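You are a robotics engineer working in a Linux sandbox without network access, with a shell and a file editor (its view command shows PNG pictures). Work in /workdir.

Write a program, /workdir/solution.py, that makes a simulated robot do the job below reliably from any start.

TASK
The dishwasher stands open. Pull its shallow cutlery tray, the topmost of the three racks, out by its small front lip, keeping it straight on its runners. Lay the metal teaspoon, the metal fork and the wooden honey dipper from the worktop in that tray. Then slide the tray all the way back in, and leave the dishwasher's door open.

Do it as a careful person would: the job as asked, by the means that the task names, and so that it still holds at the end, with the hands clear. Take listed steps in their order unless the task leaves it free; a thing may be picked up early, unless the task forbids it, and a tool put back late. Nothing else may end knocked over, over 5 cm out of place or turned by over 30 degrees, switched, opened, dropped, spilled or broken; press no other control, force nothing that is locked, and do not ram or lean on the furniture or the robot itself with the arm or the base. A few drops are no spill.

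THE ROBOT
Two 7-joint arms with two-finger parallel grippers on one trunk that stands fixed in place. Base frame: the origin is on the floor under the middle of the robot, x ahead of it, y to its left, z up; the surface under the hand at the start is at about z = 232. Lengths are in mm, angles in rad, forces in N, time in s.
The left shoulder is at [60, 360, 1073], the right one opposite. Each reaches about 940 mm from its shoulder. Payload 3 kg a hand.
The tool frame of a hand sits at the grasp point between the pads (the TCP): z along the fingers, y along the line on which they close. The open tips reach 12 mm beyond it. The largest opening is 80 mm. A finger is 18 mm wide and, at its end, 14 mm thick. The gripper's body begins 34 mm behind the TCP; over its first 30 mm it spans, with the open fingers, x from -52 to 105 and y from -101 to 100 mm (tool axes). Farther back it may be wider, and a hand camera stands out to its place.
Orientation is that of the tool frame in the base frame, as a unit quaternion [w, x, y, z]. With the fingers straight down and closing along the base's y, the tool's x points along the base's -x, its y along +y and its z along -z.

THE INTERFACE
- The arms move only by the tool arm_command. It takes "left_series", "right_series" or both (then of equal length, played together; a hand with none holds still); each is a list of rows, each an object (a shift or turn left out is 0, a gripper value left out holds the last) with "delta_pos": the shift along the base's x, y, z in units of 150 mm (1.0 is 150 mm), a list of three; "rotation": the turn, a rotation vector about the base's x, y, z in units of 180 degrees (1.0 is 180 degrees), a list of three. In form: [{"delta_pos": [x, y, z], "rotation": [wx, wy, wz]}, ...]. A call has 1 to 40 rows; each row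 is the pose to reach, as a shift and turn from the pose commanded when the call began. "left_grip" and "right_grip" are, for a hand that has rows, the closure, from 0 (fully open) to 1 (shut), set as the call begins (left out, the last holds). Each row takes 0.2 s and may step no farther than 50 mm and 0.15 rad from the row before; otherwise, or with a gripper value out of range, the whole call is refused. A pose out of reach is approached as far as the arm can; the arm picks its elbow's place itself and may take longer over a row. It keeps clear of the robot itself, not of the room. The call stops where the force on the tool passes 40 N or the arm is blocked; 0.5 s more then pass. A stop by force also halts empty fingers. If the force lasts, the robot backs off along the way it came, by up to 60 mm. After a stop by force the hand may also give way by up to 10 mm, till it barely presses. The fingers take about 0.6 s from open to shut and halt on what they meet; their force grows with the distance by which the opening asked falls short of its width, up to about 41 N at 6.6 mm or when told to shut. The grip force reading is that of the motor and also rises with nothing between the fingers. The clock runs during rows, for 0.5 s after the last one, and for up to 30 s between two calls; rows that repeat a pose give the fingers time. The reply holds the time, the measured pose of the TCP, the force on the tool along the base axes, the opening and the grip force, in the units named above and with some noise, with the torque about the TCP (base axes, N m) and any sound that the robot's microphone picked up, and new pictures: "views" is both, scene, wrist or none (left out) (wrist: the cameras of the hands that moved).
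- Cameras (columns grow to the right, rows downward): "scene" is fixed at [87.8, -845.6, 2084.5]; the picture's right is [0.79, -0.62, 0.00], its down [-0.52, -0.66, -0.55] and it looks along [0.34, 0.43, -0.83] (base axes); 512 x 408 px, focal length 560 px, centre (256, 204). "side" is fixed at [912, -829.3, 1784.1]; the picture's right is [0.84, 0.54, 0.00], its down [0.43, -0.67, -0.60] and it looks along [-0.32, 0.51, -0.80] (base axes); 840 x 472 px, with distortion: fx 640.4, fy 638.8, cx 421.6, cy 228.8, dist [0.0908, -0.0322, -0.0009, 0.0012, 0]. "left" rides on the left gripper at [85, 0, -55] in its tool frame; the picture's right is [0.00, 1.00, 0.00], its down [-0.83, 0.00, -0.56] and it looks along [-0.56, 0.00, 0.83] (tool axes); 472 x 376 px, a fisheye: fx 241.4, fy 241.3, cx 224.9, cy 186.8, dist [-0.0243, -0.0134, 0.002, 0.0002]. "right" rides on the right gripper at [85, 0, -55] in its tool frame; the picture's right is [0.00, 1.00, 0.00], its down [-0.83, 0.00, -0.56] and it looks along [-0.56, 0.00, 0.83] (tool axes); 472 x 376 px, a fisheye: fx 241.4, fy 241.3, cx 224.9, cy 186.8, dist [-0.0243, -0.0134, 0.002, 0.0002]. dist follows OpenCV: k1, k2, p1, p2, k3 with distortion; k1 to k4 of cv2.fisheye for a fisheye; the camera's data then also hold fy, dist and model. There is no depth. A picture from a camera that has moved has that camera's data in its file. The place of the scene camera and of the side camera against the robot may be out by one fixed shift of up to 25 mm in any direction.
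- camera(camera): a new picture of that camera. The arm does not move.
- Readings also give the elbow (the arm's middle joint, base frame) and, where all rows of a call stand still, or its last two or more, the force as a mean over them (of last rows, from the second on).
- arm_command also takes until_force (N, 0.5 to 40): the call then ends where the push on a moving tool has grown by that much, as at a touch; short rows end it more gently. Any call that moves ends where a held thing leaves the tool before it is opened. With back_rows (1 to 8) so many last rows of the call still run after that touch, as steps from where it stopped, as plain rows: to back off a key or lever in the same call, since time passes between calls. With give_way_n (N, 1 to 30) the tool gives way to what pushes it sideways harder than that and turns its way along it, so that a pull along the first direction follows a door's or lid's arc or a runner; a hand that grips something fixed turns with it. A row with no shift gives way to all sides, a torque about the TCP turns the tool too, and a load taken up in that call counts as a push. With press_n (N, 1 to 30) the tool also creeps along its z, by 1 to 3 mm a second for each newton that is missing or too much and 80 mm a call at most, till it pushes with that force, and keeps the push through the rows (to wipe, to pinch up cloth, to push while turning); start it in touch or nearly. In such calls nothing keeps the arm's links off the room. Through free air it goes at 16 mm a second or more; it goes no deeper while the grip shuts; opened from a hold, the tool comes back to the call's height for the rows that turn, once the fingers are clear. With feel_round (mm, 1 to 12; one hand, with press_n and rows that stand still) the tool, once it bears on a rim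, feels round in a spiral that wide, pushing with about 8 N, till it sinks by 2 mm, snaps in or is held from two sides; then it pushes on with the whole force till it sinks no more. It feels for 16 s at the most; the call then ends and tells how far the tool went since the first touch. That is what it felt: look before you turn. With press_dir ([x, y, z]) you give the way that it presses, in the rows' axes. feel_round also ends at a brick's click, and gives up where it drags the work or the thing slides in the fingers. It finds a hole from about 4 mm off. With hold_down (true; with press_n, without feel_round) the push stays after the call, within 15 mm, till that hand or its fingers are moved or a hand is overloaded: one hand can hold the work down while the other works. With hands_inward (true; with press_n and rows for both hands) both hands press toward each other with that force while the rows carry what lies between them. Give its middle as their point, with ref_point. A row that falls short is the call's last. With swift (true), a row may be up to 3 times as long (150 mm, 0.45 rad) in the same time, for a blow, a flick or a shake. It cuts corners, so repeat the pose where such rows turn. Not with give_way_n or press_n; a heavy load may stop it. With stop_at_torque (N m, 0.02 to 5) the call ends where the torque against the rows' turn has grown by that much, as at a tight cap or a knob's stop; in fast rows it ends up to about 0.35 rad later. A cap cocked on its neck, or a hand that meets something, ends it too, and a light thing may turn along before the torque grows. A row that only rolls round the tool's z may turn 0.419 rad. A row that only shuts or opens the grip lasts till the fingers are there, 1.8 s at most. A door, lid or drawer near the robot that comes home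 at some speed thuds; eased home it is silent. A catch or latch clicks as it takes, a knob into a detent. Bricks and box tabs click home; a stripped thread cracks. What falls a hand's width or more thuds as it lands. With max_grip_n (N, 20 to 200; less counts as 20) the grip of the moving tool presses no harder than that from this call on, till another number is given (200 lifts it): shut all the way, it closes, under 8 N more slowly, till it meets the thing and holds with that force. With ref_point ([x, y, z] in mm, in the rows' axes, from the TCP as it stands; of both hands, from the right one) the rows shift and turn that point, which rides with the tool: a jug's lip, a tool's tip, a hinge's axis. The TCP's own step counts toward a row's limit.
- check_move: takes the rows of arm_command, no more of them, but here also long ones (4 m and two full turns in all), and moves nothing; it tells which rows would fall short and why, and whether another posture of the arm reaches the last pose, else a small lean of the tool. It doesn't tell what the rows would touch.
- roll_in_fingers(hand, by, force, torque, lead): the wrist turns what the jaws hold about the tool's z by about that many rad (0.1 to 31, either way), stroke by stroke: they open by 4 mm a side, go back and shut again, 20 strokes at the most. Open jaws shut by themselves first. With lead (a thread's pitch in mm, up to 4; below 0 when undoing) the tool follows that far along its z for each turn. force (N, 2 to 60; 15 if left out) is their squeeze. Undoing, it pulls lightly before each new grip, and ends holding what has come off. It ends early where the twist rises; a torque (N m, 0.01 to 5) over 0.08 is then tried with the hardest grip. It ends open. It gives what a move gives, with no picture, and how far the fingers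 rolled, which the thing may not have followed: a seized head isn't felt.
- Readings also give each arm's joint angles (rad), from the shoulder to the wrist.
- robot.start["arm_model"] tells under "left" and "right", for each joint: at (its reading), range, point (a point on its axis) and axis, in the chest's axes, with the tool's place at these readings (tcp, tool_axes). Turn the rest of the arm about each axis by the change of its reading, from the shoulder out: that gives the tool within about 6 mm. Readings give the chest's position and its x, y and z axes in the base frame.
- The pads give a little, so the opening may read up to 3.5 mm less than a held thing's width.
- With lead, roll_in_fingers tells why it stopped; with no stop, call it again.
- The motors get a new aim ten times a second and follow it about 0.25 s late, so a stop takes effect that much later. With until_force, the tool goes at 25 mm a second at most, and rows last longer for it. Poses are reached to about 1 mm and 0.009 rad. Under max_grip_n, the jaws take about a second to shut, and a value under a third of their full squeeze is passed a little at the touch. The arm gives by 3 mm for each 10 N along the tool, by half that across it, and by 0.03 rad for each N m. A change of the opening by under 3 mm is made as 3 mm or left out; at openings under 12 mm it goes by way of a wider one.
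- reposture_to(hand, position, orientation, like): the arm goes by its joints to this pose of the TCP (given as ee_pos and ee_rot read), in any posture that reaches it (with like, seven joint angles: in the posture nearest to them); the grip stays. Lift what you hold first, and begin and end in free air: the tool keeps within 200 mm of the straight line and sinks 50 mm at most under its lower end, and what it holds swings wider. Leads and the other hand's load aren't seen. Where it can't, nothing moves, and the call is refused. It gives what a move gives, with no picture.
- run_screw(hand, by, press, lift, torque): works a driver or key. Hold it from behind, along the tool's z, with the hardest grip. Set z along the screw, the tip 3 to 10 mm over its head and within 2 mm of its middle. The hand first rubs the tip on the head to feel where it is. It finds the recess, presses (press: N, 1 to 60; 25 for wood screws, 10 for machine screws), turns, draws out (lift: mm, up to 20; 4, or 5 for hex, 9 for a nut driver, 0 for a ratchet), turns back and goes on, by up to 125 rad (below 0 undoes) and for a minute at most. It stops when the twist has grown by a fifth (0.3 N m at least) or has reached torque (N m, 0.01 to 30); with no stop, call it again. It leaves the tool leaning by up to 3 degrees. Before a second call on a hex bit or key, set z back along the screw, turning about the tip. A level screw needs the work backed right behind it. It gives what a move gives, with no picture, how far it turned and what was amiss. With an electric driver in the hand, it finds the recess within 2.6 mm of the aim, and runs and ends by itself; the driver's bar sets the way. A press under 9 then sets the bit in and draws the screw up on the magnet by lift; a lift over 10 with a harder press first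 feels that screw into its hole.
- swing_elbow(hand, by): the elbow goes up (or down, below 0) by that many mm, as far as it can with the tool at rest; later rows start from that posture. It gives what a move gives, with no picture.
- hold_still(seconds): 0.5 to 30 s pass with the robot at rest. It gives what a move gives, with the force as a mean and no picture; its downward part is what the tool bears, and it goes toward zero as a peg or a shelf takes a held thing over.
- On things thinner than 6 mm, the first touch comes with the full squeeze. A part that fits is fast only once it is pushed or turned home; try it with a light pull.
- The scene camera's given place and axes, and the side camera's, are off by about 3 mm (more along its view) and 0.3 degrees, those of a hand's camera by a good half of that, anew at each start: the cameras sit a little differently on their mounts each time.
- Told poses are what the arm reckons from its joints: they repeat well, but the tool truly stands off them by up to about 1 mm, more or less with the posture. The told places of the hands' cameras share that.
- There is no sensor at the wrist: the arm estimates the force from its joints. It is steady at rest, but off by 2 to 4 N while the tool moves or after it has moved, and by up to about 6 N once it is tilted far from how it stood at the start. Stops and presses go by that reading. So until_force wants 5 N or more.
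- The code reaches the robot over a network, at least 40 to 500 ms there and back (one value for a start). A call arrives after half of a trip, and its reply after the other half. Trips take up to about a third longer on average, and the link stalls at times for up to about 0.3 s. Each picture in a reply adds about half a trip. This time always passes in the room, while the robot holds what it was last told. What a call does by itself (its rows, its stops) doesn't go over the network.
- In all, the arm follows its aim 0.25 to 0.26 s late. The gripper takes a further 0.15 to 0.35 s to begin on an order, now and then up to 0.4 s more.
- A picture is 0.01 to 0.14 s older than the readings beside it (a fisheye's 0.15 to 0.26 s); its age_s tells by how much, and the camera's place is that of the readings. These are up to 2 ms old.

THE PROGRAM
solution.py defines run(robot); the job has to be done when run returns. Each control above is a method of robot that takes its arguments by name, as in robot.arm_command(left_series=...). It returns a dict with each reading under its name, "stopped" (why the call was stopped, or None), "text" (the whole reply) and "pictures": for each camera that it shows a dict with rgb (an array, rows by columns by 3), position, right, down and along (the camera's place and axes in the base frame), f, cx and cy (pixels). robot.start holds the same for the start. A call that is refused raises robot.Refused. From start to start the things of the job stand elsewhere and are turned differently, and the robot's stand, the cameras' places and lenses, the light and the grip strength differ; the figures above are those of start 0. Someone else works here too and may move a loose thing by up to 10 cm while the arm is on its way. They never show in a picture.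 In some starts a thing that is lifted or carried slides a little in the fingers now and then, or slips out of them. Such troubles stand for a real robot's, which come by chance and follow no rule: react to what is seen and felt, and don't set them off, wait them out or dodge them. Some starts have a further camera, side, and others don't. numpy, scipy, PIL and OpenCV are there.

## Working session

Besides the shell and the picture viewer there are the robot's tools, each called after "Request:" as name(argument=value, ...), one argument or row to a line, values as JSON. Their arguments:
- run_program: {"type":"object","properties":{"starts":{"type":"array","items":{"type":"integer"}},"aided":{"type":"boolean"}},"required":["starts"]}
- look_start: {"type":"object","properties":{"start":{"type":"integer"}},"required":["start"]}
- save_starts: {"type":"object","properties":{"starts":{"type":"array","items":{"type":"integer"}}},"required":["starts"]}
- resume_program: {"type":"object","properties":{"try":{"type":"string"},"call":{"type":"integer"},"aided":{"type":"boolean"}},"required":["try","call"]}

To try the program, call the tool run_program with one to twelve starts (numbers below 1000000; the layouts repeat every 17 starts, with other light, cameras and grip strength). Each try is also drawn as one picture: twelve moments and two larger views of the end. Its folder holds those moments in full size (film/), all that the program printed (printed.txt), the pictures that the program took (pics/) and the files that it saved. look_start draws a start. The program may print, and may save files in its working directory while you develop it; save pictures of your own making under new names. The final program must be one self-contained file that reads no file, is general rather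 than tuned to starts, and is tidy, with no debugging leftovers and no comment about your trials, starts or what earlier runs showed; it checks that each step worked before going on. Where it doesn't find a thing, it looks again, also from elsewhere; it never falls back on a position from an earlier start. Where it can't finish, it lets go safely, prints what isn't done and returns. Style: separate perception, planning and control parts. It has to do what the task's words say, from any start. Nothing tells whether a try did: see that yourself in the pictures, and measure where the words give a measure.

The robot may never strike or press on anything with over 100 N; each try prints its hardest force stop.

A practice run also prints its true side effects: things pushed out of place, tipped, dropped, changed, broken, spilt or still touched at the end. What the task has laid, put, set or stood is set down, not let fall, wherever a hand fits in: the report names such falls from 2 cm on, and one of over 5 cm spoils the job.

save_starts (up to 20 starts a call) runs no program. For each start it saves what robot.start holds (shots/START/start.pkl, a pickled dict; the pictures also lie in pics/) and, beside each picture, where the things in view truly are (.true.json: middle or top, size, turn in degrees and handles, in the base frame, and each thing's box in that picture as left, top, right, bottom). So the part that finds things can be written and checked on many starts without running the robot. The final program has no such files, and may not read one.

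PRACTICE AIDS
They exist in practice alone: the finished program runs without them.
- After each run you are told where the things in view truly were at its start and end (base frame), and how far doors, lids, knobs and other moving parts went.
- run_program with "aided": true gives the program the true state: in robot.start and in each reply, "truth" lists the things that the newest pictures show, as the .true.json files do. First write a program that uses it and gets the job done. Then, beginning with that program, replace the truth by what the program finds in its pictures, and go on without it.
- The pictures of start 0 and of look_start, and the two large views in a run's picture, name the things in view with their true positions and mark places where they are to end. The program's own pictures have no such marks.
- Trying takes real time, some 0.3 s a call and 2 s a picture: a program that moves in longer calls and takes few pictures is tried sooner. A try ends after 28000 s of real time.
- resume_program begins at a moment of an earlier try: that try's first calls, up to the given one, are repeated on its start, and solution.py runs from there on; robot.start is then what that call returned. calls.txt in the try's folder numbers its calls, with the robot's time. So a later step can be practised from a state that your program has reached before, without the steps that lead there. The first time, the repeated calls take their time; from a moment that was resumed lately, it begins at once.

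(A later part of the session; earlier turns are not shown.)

Request:
run_program(
  starts=[170,171,172,173,174,175,176,177,178],
)

```text
start 170: the program ran to its end; ended at 302 s after 129 calls; force stops 0; side effects: none; picture: runs/037_start170/film.png
truly, at the start (base frame, mm): dishwasher cutlery rack middle [934.0, -195.0, 734.0], slid to 0.0 (shut 0.0, open 420.0); teaspoon middle [664.0, 274.0, 901.0], turned -125.0 degrees; table fork middle [690.0, 109.0, 901.0], turned -150.0 degrees; honey dipper middle [757.0, 57.0, 909.0], turned -134.0 degrees; panel clip middle [878.0, 96.0, 903.0], turned 5.0 degrees; stubby orange screwdriver middle [946.0, -10.0, 908.0], turned -37.0 degrees; driver bit middle [931.0, -42.0, 900.0], turned -17.0 degrees
truly, at the end (base frame, mm): dishwasher cutlery rack middle [934.0, -195.0, 734.0], slid to 0.0 (shut 0.0, open 420.0); teaspoon middle [813.0, -283.0, 739.0], turned 135.0 degrees; table fork middle [923.0, -182.0, 739.0], turned 135.0 degrees; honey dipper middle [871.0, -236.0, 747.0], turned 134.0 degrees
truly, parts that move: dishwasher cutlery rack slides from 0 (shut) to 420 (open) mm: 0 at the start, 0 to 420 on the way, 0 at the end; dishwasher upper rack slides from 0 (shut) to 420 (open) mm: 0 at the start, 0 to 0 on the way, 0 at the end; upper spray arm turns from 0 (shut) to 360 (open) degrees: 0 at the start, 0 to 0 on the way, 0 at the end; drill trigger slides from 0 (shut) to 8 (open) mm: -0 at the start, -0 to -0 on the way, -0 at the end; drill chuck turns from 0 (shut) to 360 (open) degrees: 0 at the start, 0 to 0 on the way, 0 at the end; drill battery catch turns from 0 (shut) to 10 (open) degrees: -0 at the start, -0 to -0 on the way, -0 at the end
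Looking again, as the teaspoon is not under the hand.

start 171: the program ran to its end; ended at 315 s after 131 calls; force stops 0; side effects: none; picture: runs/037_start171/film.png
truly, at the start (base frame, mm): dishwasher cutlery rack middle [969.0, -230.0, 734.0], slid to 0.0 (shut 0.0, open 420.0); teaspoon middle [742.0, 28.0, 901.0], turned 34.0 degrees; table fork middle [735.0, 142.0, 901.0], turned 45.0 degrees; honey dipper middle [629.0, 181.0, 909.0], turned -65.0 degrees
truly, at the end (base frame, mm): dishwasher cutlery rack middle [969.0, -230.0, 734.0], slid to 0.0 (shut 0.0, open 420.0); teaspoon middle [949.0, -209.0, 739.0], turned -45.0 degrees; table fork middle [845.0, -317.0, 739.0], turned 135.0 degrees; honey dipper middle [894.0, -261.0, 747.0], turned -46.0 degrees; kitchen tap spout middle [595.0, 821.0, 1203.0], turned to -46.0 degrees (shut -52.0, open 42.0)
truly, parts that move: dishwasher cutlery rack slides from 0 (shut) to 420 (open) mm: 0 at the start, 0 to 420 on the way, 0 at the end; kitchen tap spout turns from -52 (shut) to 42 (open) degrees: -46 at the start, -46 to -46 on the way, -46 at the end; drill direction switch slides from -5 (shut) to 5 (open) mm: 5 at the start, 5 to 5 on the way, 5 at the end; drill trigger slides from 0 (shut) to 8 (open) mm: -0 at the start, -0 to -0 on the way, -0 at the end; dishwasher upper rack slides from 0 (shut) to 420 (open) mm: 0 at the start, 0 to 0 on the way, 0 at the end; upper spray arm turns from 0 (shut) to 360 (open) degrees: 0 at the start, 0 to 0 on the way, 0 at the end; drill chuck turns from 0 (shut) to 360 (open) degrees: 0 at the start, 0 to 0 on the way, 0 at the end; drill battery catch turns from 0 (shut) to 10 (open) degrees: -0 at the start, -0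 to -0 on the way, -0 at the end
Looking again, as the fork slipped out of the fingers.

start 172: the program ran to its end; ended at 338 s after 149 calls; force stops 0; side effects: none; picture: runs/037_start172/film.png
truly, at the start (base frame, mm): teaspoon middle [735.0, 55.0, 901.0], turned 27.0 degrees; table fork middle [605.0, 125.0, 901.0], turned 138.0 degrees; honey dipper middle [770.0, 261.0, 909.0], turned -50.0 degrees
truly, at the end (base frame, mm): dishwasher cutlery rack middle [934.0, -194.0, 734.0], slid to 0.0 (shut 0.0, open 420.0); teaspoon middle [917.0, -173.0, 739.0], turned -45.0 degrees; table fork middle [868.0, -230.0, 739.0], turned 135.0 degrees; honey dipper middle [814.0, -281.0, 747.0], turned -46.0 degrees
truly, parts that move: dishwasher upper rack slides from 0 (shut) to 420 (open) mm: 0 at the start, 0 to 0 on the way, 0 at the end; dishwasher cutlery rack slides from 0 (shut) to 420 (open) mm: 0 at the start, 0 to 420 on the way, 0 at the end; upper spray arm turns from 0 (shut) to 360 (open) degrees: 0 at the start, 0 to 0 on the way, 0 at the end; drill chuck turns from 0 (shut) to 360 (open) degrees: 0 at the start, 0 to 0 on the way, 0 at the end; drill battery catch turns from 0 (shut) to 10 (open) degrees: -0 at the start, -0 to -0 on the way, -0 at the end
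Looking again, as the teaspoon is not under the hand.

start 173: the program ran to its end; ended at 353 s after 153 calls; force stops 0; side effects: none; picture: runs/037_start173/film.png
truly, at the start (base frame, mm): dishwasher cutlery rack middle [934.0, -195.0, 734.0], slid to 0.0 (shut 0.0, open 420.0); teaspoon middle [719.0, 72.0, 901.0], turned 62.0 degrees; table fork middle [706.0, 194.0, 901.0], turned -133.0 degrees; honey dipper middle [672.0, 249.0, 909.0], turned -117.0 degrees; panel clip middle [878.0, 97.0, 903.0], turned 5.0 degrees; dishwasher filter middle [955.0, 295.0, 956.0], turned -33.0 degrees; stubby orange screwdriver middle [946.0, -10.0, 908.0], turned -37.0 degrees; driver bit middle [931.0, -42.0, 900.0], turned -17.0 degrees
truly, at the end (base frame, mm): dishwasher cutlery rack middle [934.0, -194.0, 734.0], slid to 0.0 (shut 0.0, open 420.0); teaspoon middle [916.0, -176.0, 739.0], turned -45.0 degrees; table fork middle [865.0, -230.0, 739.0], turned -45.0 degrees; honey dipper middle [810.0, -282.0, 747.0], turned -46.0 degrees
truly, parts that move: dishwasher cutlery rack slides from 0 (shut) to 420 (open) mm: 0 at the start, 0 to 420 on the way, 0 at the end; dishwasher upper rack slides from 0 (shut) to 420 (open) mm: 0 at the start, 0 to 0 on the way, 0 at the end; upper spray arm turns from 0 (shut) to 360 (open) degrees: 0 at the start, 0 to 0 on the way, 0 at the end; drill chuck turns from 0 (shut) to 360 (open) degrees: 0 at the start, 0 to 0 on the way, 0 at the end

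start 174: the program ran to its end; ended at 362 s after 151 calls; force stops 0; side effects: none; picture: runs/037_start174/film.png
truly, at the start (base frame, mm): dishwasher cutlery rack middle [934.0, -195.0, 734.0], slid to 0.0 (shut 0.0, open 420.0); teaspoon middle [790.0, 46.0, 901.0], turned 139.0 degrees; table fork middle [651.0, 165.0, 901.0], turned -137.0 degrees; honey dipper middle [662.0, 272.0, 909.0], turned -127.0 degrees; panel clip middle [878.0, 97.0, 903.0], turned 5.0 degrees; stubby orange screwdriver middle [946.0, -10.0, 908.0], turned -37.0 degrees; dishwasher filter middle [955.0, 295.0, 956.0], turned -33.0 degrees; driver bit middle [931.0, -42.0, 900.0], turned -17.0 degrees
truly, at the end (base frame, mm): dishwasher cutlery rack middle [934.0, -194.0, 734.0], slid to 0.0 (shut 0.0, open 420.0); teaspoon middle [870.0, -232.0, 739.0], turned 135.0 degrees; table fork middle [925.0, -180.0, 739.0], turned 134.0 degrees; honey dipper middle [812.0, -279.0, 747.0], turned -46.0 degrees
truly, parts that move: dishwasher cutlery rack slides from 0 (shut) to 420 (open) mm: 0 at the start, 0 to 420 on the way, 0 at the end; dishwasher upper rack slides from 0 (shut) to 420 (open) mm: 0 at the start, 0 to 0 on the way, 0 at the end; upper spray arm turns from 0 (shut) to 360 (open) degrees: 0 at the start, 0 to 0 on the way, 0 at the end; drill chuck turns from 0 (shut) to 360 (open) degrees: 0 at the start, 0 to 0 on the way, 0 at the end; drill battery catch turns from 0 (shut) to 10 (open) degrees: -0 at the start, -0 to -0 on the way, -0 at the end

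start 175: the program ran to its end; ended at 266 s after 113 calls; force stops 0; side effects: none; picture: runs/037_start175/film.png
truly, at the start (base frame, mm): dishwasher cutlery rack middle [934.0, -195.0, 734.0], slid to 0.0 (shut 0.0, open 420.0); teaspoon middle [741.0, 44.0, 901.0], turned 1.0 degrees; table fork middle [728.0, 174.0, 901.0], turned -141.0 degrees; honey dipper middle [596.0, 210.0, 909.0], turned -72.0 degrees
truly, at the end (base frame, mm): dishwasher cutlery rack middle [934.0, -194.0, 734.0], slid to 0.0 (shut 0.0, open 420.0); teaspoon middle [916.0, -174.0, 739.0], turned -46.0 degrees; table fork middle [809.0, -280.0, 739.0], turned -46.0 degrees; honey dipper middle [864.0, -229.0, 747.0], turned -46.0 degrees
truly, parts that move: dishwasher cutlery rack slides from 0 (shut) to 420 (open) mm: 0 at the start, 0 to 420 on the way, 0 at the end; drill direction switch slides from -5 (shut) to 5 (open) mm: 5 at the start, 5 to 5 on the way, 5 at the end; dishwasher upper rack slides from 0 (shut) to 420 (open) mm: 0 at the start, 0 to 0 on the way, 0 at the end; upper spray arm turns from 0 (shut) to 360 (open) degrees: 0 at the start, 0 to 0 on the way, 0 at the end; drill chuck turns from 0 (shut) to 360 (open) degrees: 0 at the start, 0 to 0 on the way, 0 at the end; drill battery catch turns from 0 (shut) to 10 (open) degrees: -0 at the start, -0 to -0 on the way, -0 at the end

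start 176: the program ran to its end; ended at 398 s after 173 calls; force stops 0; side effects: none; picture: runs/037_start176/film.png
truly, at the start (base frame, mm): dishwasher cutlery rack middle [898.0, -159.0, 734.0], slid to 0.0 (shut 0.0, open 420.0); teaspoon middle [651.0, 321.0, 901.0], turned -146.0 degrees; table fork middle [665.0, 212.0, 901.0], turned 45.0 degrees; honey dipper middle [562.0, 260.0, 909.0], turned -49.0 degrees; torx screw middle [754.0, 17.0, 901.0], turned 34.0 degrees; torx screw middle [821.0, 178.0, 901.0], turned -35.0 degrees; panel clip middle [843.0, 132.0, 903.0], turned 5.0 degrees; torx screw middle [850.0, 182.0, 901.0], turned 12.0 degrees; torx screw middle [854.0, 74.0, 901.0], turned 106.0 degrees
truly, at the end (base frame, mm): dishwasher cutlery rack middle [898.0, -159.0, 734.0], slid to 0.0 (shut 0.0, open 420.0); teaspoon middle [834.0, -198.0, 739.0], turned 135.0 degrees; table fork middle [887.0, -145.0, 739.0], turned 135.0 degrees; honey dipper middle [780.0, -252.0, 747.0], turned -45.0 degrees
truly, parts that move: dishwasher cutlery rack slides from 0 (shut) to 420 (open) mm: 0 at the start, 0 to 420 on the way, 0 at the end; drill direction switch slides from -5 (shut) to 5 (open) mm: 5 at the start, 5 to 5 on the way, 5 at the end; drill trigger slides from 0 (shut) to 8 (open) mm: -0 at the start, -0 to -0 on the way, -0 at the end; dishwasher upper rack slides from 0 (shut) to 420 (open) mm: 0 at the start, 0 to 0 on the way, 0 at the end; upper spray arm turns from 0 (shut) to 360 (open) degrees: 0 at the start, 0 to 0 on the way, 0 at the end; drill battery catch turns from 0 (shut) to 10 (open) degrees: -0 at the start, -0 to -0 on the way, -0 at the end; drill chuck turns from 0 (shut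) to 360 (open) degrees: 0 at the start, 0 to 0 on the way, 0 at the end

start 177: the program ran to its end; ended at 260 s after 112 calls; force stops 0; side effects: none; picture: runs/037_start177/film.png
truly, at the start (base frame, mm): teaspoon middle [834.0, -110.0, 901.0], turned 135.0 degrees; table fork middle [700.0, 177.0, 901.0], turned 45.0 degrees; honey dipper middle [608.0, 185.0, 909.0], turned -129.0 degrees
truly, at the end (base frame, mm): dishwasher cutlery rack middle [934.0, -195.0, 734.0], slid to 0.0 (shut 0.0, open 420.0); teaspoon middle [811.0, -282.0, 739.0], turned 134.0 degrees; table fork middle [864.0, -229.0, 739.0], turned 134.0 degrees; honey dipper middle [922.0, -181.0, 747.0], turned 134.0 degrees
truly, parts that move: dishwasher upper rack slides from 0 (shut) to 420 (open) mm: 0 at the start, 0 to 0 on the way, 0 at the end; dishwasher cutlery rack slides from 0 (shut) to 420 (open) mm: 0 at the start, 0 to 420 on the way, 0 at the end; upper spray arm turns from 0 (shut) to 360 (open) degrees: 0 at the start, 0 to 0 on the way, 0 at the end; drill chuck turns from 0 (shut) to 360 (open) degrees: 0 at the start, 0 to 0 on the way, 0 at the end; drill battery catch turns from 0 (shut) to 10 (open) degrees: -0 at the start, -0 to -0 on the way, -0 at the end

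start 178: the program ran to its end; ended at 275 s after 117 calls; force stops 0; side effects: none; picture: runs/037_start178/film.png
truly, at the start (base frame, mm): dishwasher cutlery rack middle [898.0, -160.0, 734.0], slid to 0.0 (shut 0.0, open 420.0); teaspoon middle [658.0, 120.0, 901.0], turned 46.0 degrees; table fork middle [665.0, 212.0, 901.0], turned 45.0 degrees; honey dipper middle [605.0, 233.0, 909.0], turned -130.0 degrees; torx screw middle [754.0, 16.0, 901.0], turned 34.0 degrees; panel clip middle [843.0, 132.0, 903.0], turned 5.0 degrees; stubby orange screwdriver middle [910.0, 25.0, 908.0], turned -37.0 degrees; dishwasher filter middle [919.0, 330.0, 956.0], turned -33.0 degrees; driver bit middle [895.0, -7.0, 900.0], turned -17.0 degrees
truly, at the end (base frame, mm): dishwasher cutlery rack middle [898.0, -159.0, 734.0], slid to 0.0 (shut 0.0, open 420.0); teaspoon middle [885.0, -144.0, 739.0], turned -46.0 degrees; table fork middle [776.0, -247.0, 739.0], turned 135.0 degrees; honey dipper middle [832.0, -198.0, 747.0], turned 135.0 degrees
truly, parts that move: dishwasher cutlery rack slides from 0 (shut) to 420 (open) mm: 0 at the start, 0 to 420 on the way, 0 at the end; drill direction switch slides from -5 (shut) to 5 (open) mm: 5 at the start, 5 to 5 on the way, 5 at the end; dishwasher upper rack slides from 0 (shut) to 420 (open) mm: 0 at the start, 0 to 0 on the way, 0 at the end; upper spray arm turns from 0 (shut) to 360 (open) degrees: 0 at the start, 0 to 0 on the way, 0 at the end; drill chuck turns from 0 (shut) to 360 (open) degrees: 0 at the start, 0 to 0 on the way, 0 at the end; drill trigger slides from 0 (shut) to 8 (open) mm: -0 at the start, -0 to -0 on the way, -0 at the end; drill battery catch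 turns from 0 (shut) to 10 (open) degrees: -0 at the start, -0 to -0 on the way, -0 at the end
```

```bash
cd /workdir && cmp solution.py solution_f4.py && echo unchanged
```

```text
unchanged
```

Request:
run_program(
  starts=[179,180,181,182,183,184,185,186],
)

```text
start 179: the program ran to its end; ended at 365 s after 138 calls; force stops 0; side effects: none; picture: runs/038_start179/film.png
truly, at the start (base frame, mm): teaspoon middle [690.0, 88.0, 901.0], turned 162.0 degrees; table fork middle [665.0, 212.0, 901.0], turned 45.0 degrees; honey dipper middle [578.0, 255.0, 909.0], turned -146.0 degrees; torx screw middle [754.0, 17.0, 901.0], turned 34.0 degrees; panel clip middle [843.0, 132.0, 903.0], turned 5.0 degrees; stubby orange screwdriver middle [910.0, 26.0, 908.0], turned -37.0 degrees; driver bit middle [895.0, -7.0, 900.0], turned -17.0 degrees
truly, at the end (base frame, mm): dishwasher cutlery rack middle [898.0, -159.0, 734.0], slid to 0.0 (shut 0.0, open 420.0); teaspoon middle [885.0, -145.0, 739.0], turned 135.0 degrees; table fork middle [826.0, -193.0, 739.0], turned 134.0 degrees; honey dipper middle [775.0, -248.0, 747.0], turned 134.0 degrees
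truly, parts that move: drill direction switch slides from -5 (shut) to 5 (open) mm: 5 at the start, 5 to 5 on the way, 5 at the end; dishwasher upper rack slides from 0 (shut) to 420 (open) mm: 0 at the start, 0 to 0 on the way, 0 at the end; dishwasher cutlery rack slides from 0 (shut) to 420 (open) mm: 0 at the start, 0 to 420 on the way, 0 at the end; upper spray arm turns from 0 (shut) to 360 (open) degrees: 0 at the start, 0 to 0 on the way, 0 at the end; drill battery catch turns from 0 (shut) to 10 (open) degrees: -0 at the start, -0 to -0 on the way, -0 at the end; drill trigger slides from 0 (shut) to 8 (open) mm: -0 at the start, -0 to -0 on the way, -0 at the end; drill chuck turns from 0 (shut) to 360 (open) degrees: 0 at the start, 0 to 0 on the way, 0 at the end

start 180: the program ran to its end; ended at 361 s after 139 calls; force stops 0; side effects: none; picture: runs/038_start180/film.png
truly, at the start (base frame, mm): teaspoon middle [684.0, 143.0, 901.0], turned 43.0 degrees; table fork middle [665.0, 212.0, 901.0], turned 45.0 degrees; honey dipper middle [672.0, 326.0, 909.0], turned -128.0 degrees; panel clip middle [843.0, 132.0, 903.0], turned 5.0 degrees; dishwasher filter middle [919.0, 330.0, 956.0], turned -33.0 degrees; stubby orange screwdriver middle [910.0, 25.0, 908.0], turned -37.0 degrees
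truly, at the end (base frame, mm): dishwasher cutlery rack middle [898.0, -159.0, 734.0], slid to 0.0 (shut 0.0, open 420.0); teaspoon middle [880.0, -136.0, 739.0], turned -45.0 degrees; table fork middle [834.0, -195.0, 739.0], turned 134.0 degrees; honey dipper middle [781.0, -247.0, 747.0], turned -46.0 degrees
truly, parts that move: dishwasher upper rack slides from 0 (shut) to 420 (open) mm: 0 at the start, 0 to 0 on the way, 0 at the end; dishwasher cutlery rack slides from 0 (shut) to 420 (open) mm: 0 at the start, 0 to 420 on the way, 0 at the end; upper spray arm turns from 0 (shut) to 360 (open) degrees: 0 at the start, 0 to 0 on the way, 0 at the end; drill chuck turns from 0 (shut) to 360 (open) degrees: 0 at the start, 0 to 0 on the way, 0 at the end; drill trigger slides from 0 (shut) to 8 (open) mm: -0 at the start, -0 to -0 on the way, -0 at the end; drill battery catch turns from 0 (shut) to 10 (open) degrees: -0 at the start, -0 to -0 on the way, -0 at the end

start 181: the program ran to its end; ended at 340 s after 125 calls; force stops 0; side effects: none; picture: runs/038_start181/film.png
truly, at the start (base frame, mm): dishwasher cutlery rack middle [934.0, -195.0, 734.0], slid to 0.0 (shut 0.0, open 420.0); teaspoon middle [721.0, 58.0, 901.0], turned 92.0 degrees; table fork middle [688.0, 157.0, 901.0], turned 42.0 degrees; honey dipper middle [609.0, 193.0, 909.0], turned 13.0 degrees; panel clip middle [878.0, 97.0, 903.0], turned 5.0 degrees; dishwasher filter middle [955.0, 295.0, 956.0], turned -33.0 degrees
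truly, at the end (base frame, mm): dishwasher cutlery rack middle [934.0, -194.0, 734.0], slid to 0.0 (shut 0.0, open 420.0); teaspoon middle [926.0, -182.0, 739.0], turned 135.0 degrees; table fork middle [812.0, -283.0, 739.0], turned -45.0 degrees; honey dipper middle [871.0, -232.0, 747.0], turned -46.0 degrees
truly, parts that move: dishwasher cutlery rack slides from 0 (shut) to 420 (open) mm: 0 at the start, 0 to 420 on the way, 0 at the end; dishwasher upper rack slides from 0 (shut) to 420 (open) mm: 0 at the start, 0 to 0 on the way, 0 at the end; upper spray arm turns from 0 (shut) to 360 (open) degrees: 0 at the start, 0 to 0 on the way, 0 at the end; drill chuck turns from 0 (shut) to 360 (open) degrees: 0 at the start, 0 to 0 on the way, 0 at the end; drill battery catch turns from 0 (shut) to 10 (open) degrees: -0 at the start, -0 to -0 on the way, -0 at the end
Looking again, as the fork is not under the hand.

start 182: the program ran to its end; ended at 333 s after 130 calls; force stops 0; side effects: none; picture: runs/038_start182/film.png
truly, at the start (base frame, mm): dishwasher cutlery rack middle [969.0, -230.0, 734.0], slid to 0.0 (shut 0.0, open 420.0); teaspoon middle [711.0, 9.0, 901.0], turned -33.0 degrees; table fork middle [726.0, 174.0, 901.0], turned -135.0 degrees; honey dipper middle [703.0, 226.0, 909.0], turned -144.0 degrees; panel clip middle [914.0, 61.0, 903.0], turned 5.0 degrees
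truly, at the end (base frame, mm): dishwasher cutlery rack middle [969.0, -230.0, 734.0], slid to 0.0 (shut 0.0, open 420.0); teaspoon middle [898.0, -264.0, 739.0], turned -45.0 degrees; table fork middle [953.0, -212.0, 739.0], turned -45.0 degrees; honey dipper middle [845.0, -317.0, 747.0], turned -45.0 degrees; kitchen tap spout middle [595.0, 821.0, 1203.0], turned to -46.0 degrees (shut -52.0, open 42.0)
truly, parts that move: dishwasher cutlery rack slides from 0 (shut) to 420 (open) mm: 0 at the start, 0 to 420 on the way, 0 at the end; kitchen tap spout turns from -52 (shut) to 42 (open) degrees: -46 at the start, -46 to -46 on the way, -46 at the end; dishwasher upper rack slides from 0 (shut) to 420 (open) mm: 0 at the start, 0 to 0 on the way, 0 at the end; upper spray arm turns from 0 (shut) to 360 (open) degrees: 0 at the start, 0 to 0 on the way, 0 at the end; drill chuck turns from 0 (shut) to 360 (open) degrees: 0 at the start, 0 to 0 on the way, 0 at the end; drill battery catch turns from 0 (shut) to 10 (open) degrees: -0 at the start, -0 to -0 on the way, -0 at the end

start 183: the program ran to its end; ended at 278 s after 113 calls; force stops 0; side effects: none; picture: runs/038_start183/film.png
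truly, at the start (base frame, mm): dishwasher cutlery rack middle [934.0, -195.0, 734.0], slid to 0.0 (shut 0.0, open 420.0); teaspoon middle [702.0, 77.0, 901.0], turned 71.0 degrees; table fork middle [685.0, 185.0, 901.0], turned 42.0 degrees; honey dipper middle [650.0, 227.0, 909.0], turned 45.0 degrees; panel clip middle [878.0, 97.0, 903.0], turned 5.0 degrees; stubby orange screwdriver middle [946.0, -10.0, 908.0], turned -37.0 degrees; driver bit middle [931.0, -42.0, 900.0], turned -17.0 degrees; dishwasher filter middle [955.0, 295.0, 956.0], turned -33.0 degrees
truly, at the end (base frame, mm): dishwasher cutlery rack middle [934.0, -194.0, 734.0], slid to 0.0 (shut 0.0, open 420.0); teaspoon middle [917.0, -177.0, 739.0], turned -45.0 degrees; table fork middle [863.0, -227.0, 739.0], turned 135.0 degrees; honey dipper middle [807.0, -278.0, 747.0], turned 134.0 degrees
truly, parts that move: dishwasher cutlery rack slides from 0 (shut) to 420 (open) mm: 0 at the start, 0 to 420 on the way, 0 at the end; dishwasher upper rack slides from 0 (shut) to 420 (open) mm: 0 at the start, 0 to 0 on the way, 0 at the end; upper spray arm turns from 0 (shut) to 360 (open) degrees: 0 at the start, 0 to 0 on the way, 0 at the end; drill chuck turns from 0 (shut) to 360 (open) degrees: 0 at the start, 0 to 0 on the way, 0 at the end; drill battery catch turns from 0 (shut) to 10 (open) degrees: -0 at the start, -0 to -0 on the way, -0 at the end

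start 184: the program ran to its end; ended at 289 s after 114 calls; force stops 0; side effects: none; picture: runs/038_start184/film.png
truly, at the start (base frame, mm): teaspoon middle [751.0, 93.0, 901.0], turned 2.0 degrees; table fork middle [700.0, 177.0, 901.0], turned 45.0 degrees; honey dipper middle [593.0, 180.0, 909.0], turned -130.0 degrees
truly, at the end (base frame, mm): dishwasher cutlery rack middle [934.0, -195.0, 734.0], slid to 0.0 (shut 0.0, open 420.0); teaspoon middle [868.0, -230.0, 739.0], turned 135.0 degrees; table fork middle [816.0, -285.0, 739.0], turned 135.0 degrees; honey dipper middle [920.0, -178.0, 747.0], turned 134.0 degrees
truly, parts that move: dishwasher upper rack slides from 0 (shut) to 420 (open) mm: 0 at the start, 0 to 0 on the way, 0 at the end; dishwasher cutlery rack slides from 0 (shut) to 420 (open) mm: 0 at the start, 0 to 420 on the way, 0 at the end; upper spray arm turns from 0 (shut) to 360 (open) degrees: 0 at the start, 0 to 0 on the way, 0 at the end; drill chuck turns from 0 (shut) to 360 (open) degrees: 0 at the start, 0 to 0 on the way, 0 at the end; drill battery catch turns from 0 (shut) to 10 (open) degrees: -0 at the start, -0 to -0 on the way, -0 at the end

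start 185: the program ran to its end; ended at 504 s after 181 calls; force stops 0; side effects: none; picture: runs/038_start185/film.png
truly, at the start (base frame, mm): teaspoon middle [771.0, 78.0, 901.0], turned 45.0 degrees; table fork middle [830.0, 355.0, 901.0], turned -138.0 degrees; honey dipper middle [655.0, 131.0, 909.0], turned 37.0 degrees
truly, at the end (base frame, mm): dishwasher cutlery rack middle [969.0, -230.0, 734.0], slid to 0.0 (shut 0.0, open 420.0); teaspoon middle [957.0, -215.0, 739.0], turned -46.0 degrees; table fork middle [848.0, -316.0, 739.0], turned -46.0 degrees; honey dipper middle [906.0, -267.0, 747.0], turned -45.0 degrees
truly, parts that move: kitchen tap spout turns from -52 (shut) to 42 (open) degrees: -46 at the start, -46 to -46 on the way, -46 at the end; dishwasher cutlery rack slides from 0 (shut) to 420 (open) mm: 0 at the start, 0 to 420 on the way, 0 at the end; dishwasher upper rack slides from 0 (shut) to 420 (open) mm: 0 at the start, 0 to 0 on the way, 0 at the end; upper spray arm turns from 0 (shut) to 360 (open) degrees: 0 at the start, 0 to 0 on the way, -0 at the end; drill battery catch turns from 0 (shut) to 10 (open) degrees: -0 at the start, -0 to -0 on the way, -0 at the end; drill direction switch slides from -5 (shut) to 5 (open) mm: 5 at the start, 5 to 5 on the way, 5 at the end; drill trigger slides from 0 (shut) to 8 (open) mm: -0 at the start, -0 to -0 on the way, -0 at the end; drill chuck turns from 0 (shut) to 360 (open) degrees: 0 at the start, 0 to 0 on the way, 0 at the end
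Looking again, as the honey dipper slipped out of the fingers.
Looking again, as the teaspoon is not under the hand.

start 186: the program ran to its end; ended at 321 s after 138 calls; force stops 0; side effects: none; picture: runs/038_start186/film.png
truly, at the start (base frame, mm): teaspoon middle [703.0, 61.0, 901.0], turned -107.0 degrees; table fork middle [665.0, 212.0, 901.0], turned 45.0 degrees; honey dipper middle [642.0, 263.0, 909.0], turned 52.0 degrees
truly, at the end (base frame, mm): dishwasher cutlery rack middle [898.0, -159.0, 734.0], slid to 0.0 (shut 0.0, open 420.0); teaspoon middle [883.0, -139.0, 739.0], turned 134.0 degrees; table fork middle [831.0, -193.0, 739.0], turned 134.0 degrees; honey dipper middle [777.0, -248.0, 747.0], turned 133.0 degrees
truly, parts that move: dishwasher upper rack slides from 0 (shut) to 420 (open) mm: 0 at the start, 0 to 0 on the way, 0 at the end; dishwasher cutlery rack slides from 0 (shut) to 420 (open) mm: 0 at the start, 0 to 420 on the way, 0 at the end; upper spray arm turns from 0 (shut) to 360 (open) degrees: 0 at the start, 0 to 0 on the way, 0 at the end; drill direction switch slides from -5 (shut) to 5 (open) mm: 5 at the start, 5 to 5 on the way, 5 at the end; drill chuck turns from 0 (shut) to 360 (open) degrees: 0 at the start, 0 to 0 on the way, 0 at the end; drill trigger slides from 0 (shut) to 8 (open) mm: -0 at the start, -0 to -0 on the way, -0 at the end; drill battery catch turns from 0 (shut) to 10 (open) degrees: -0 at the start, -0 to -0 on the way, -0 at the end
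```

View /workdir/runs/038_start185/film.png

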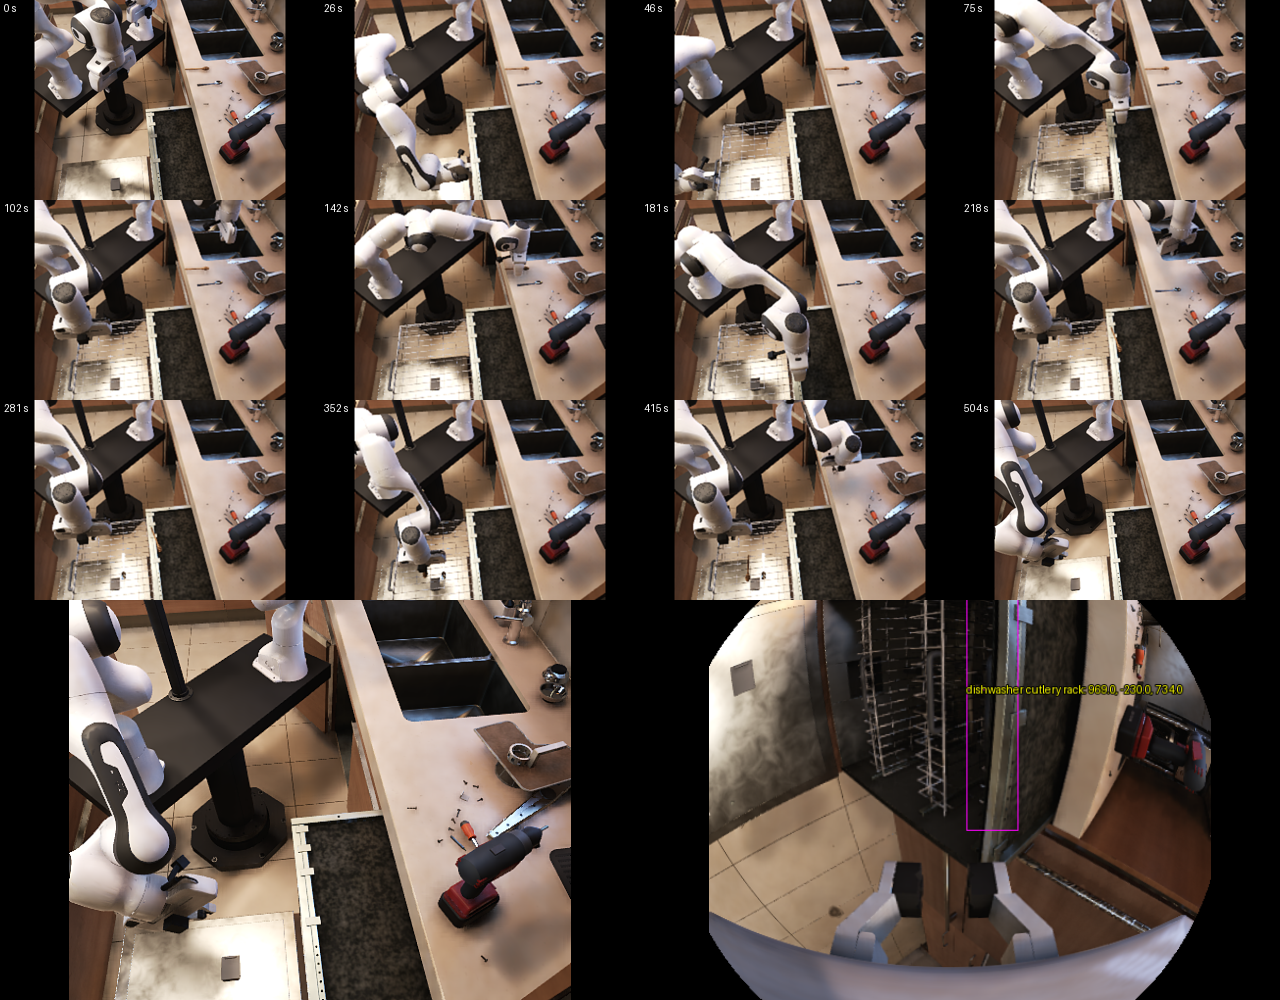

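```bash
cd /workdir && cmp solution.py runs/038_start185/solution.py && cmp solution.py runs/037_start170/solution.py && echo "same as tested"; cat runs/03[78]_*/printed.txt | sort | uniq -c; grep -n "^# ==\|^import\|^from" solution.py | cut -c1-100; grep -nE "start [0-9]|trial|debug|TODO|pickle|json" solution.py
```

```text
same as tested
      1 Looking again, as the fork is not under the hand.
      1 Looking again, as the fork slipped out of the fingers.
      1 Looking again, as the honey dipper slipped out of the fingers.
      3 Looking again, as the teaspoon is not under the hand.
7:from contextlib import suppress
8:from dataclasses import dataclass, replace
9:from functools import cache, partial
10:from itertools import combinations, pairwise, product, zip_longest
12:import cv2
13:import numpy as np
14:from scipy import fft, ndimage, optimize
15:from scipy.spatial.transform import Rotation
17:# ================================================================================== geometry
140:# ==================================================================================== models
209:# ================================================================================ perception
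566:# ================================================================================== planning
884:# =================================================================================== control
1190:# ======================================================================================= job
```

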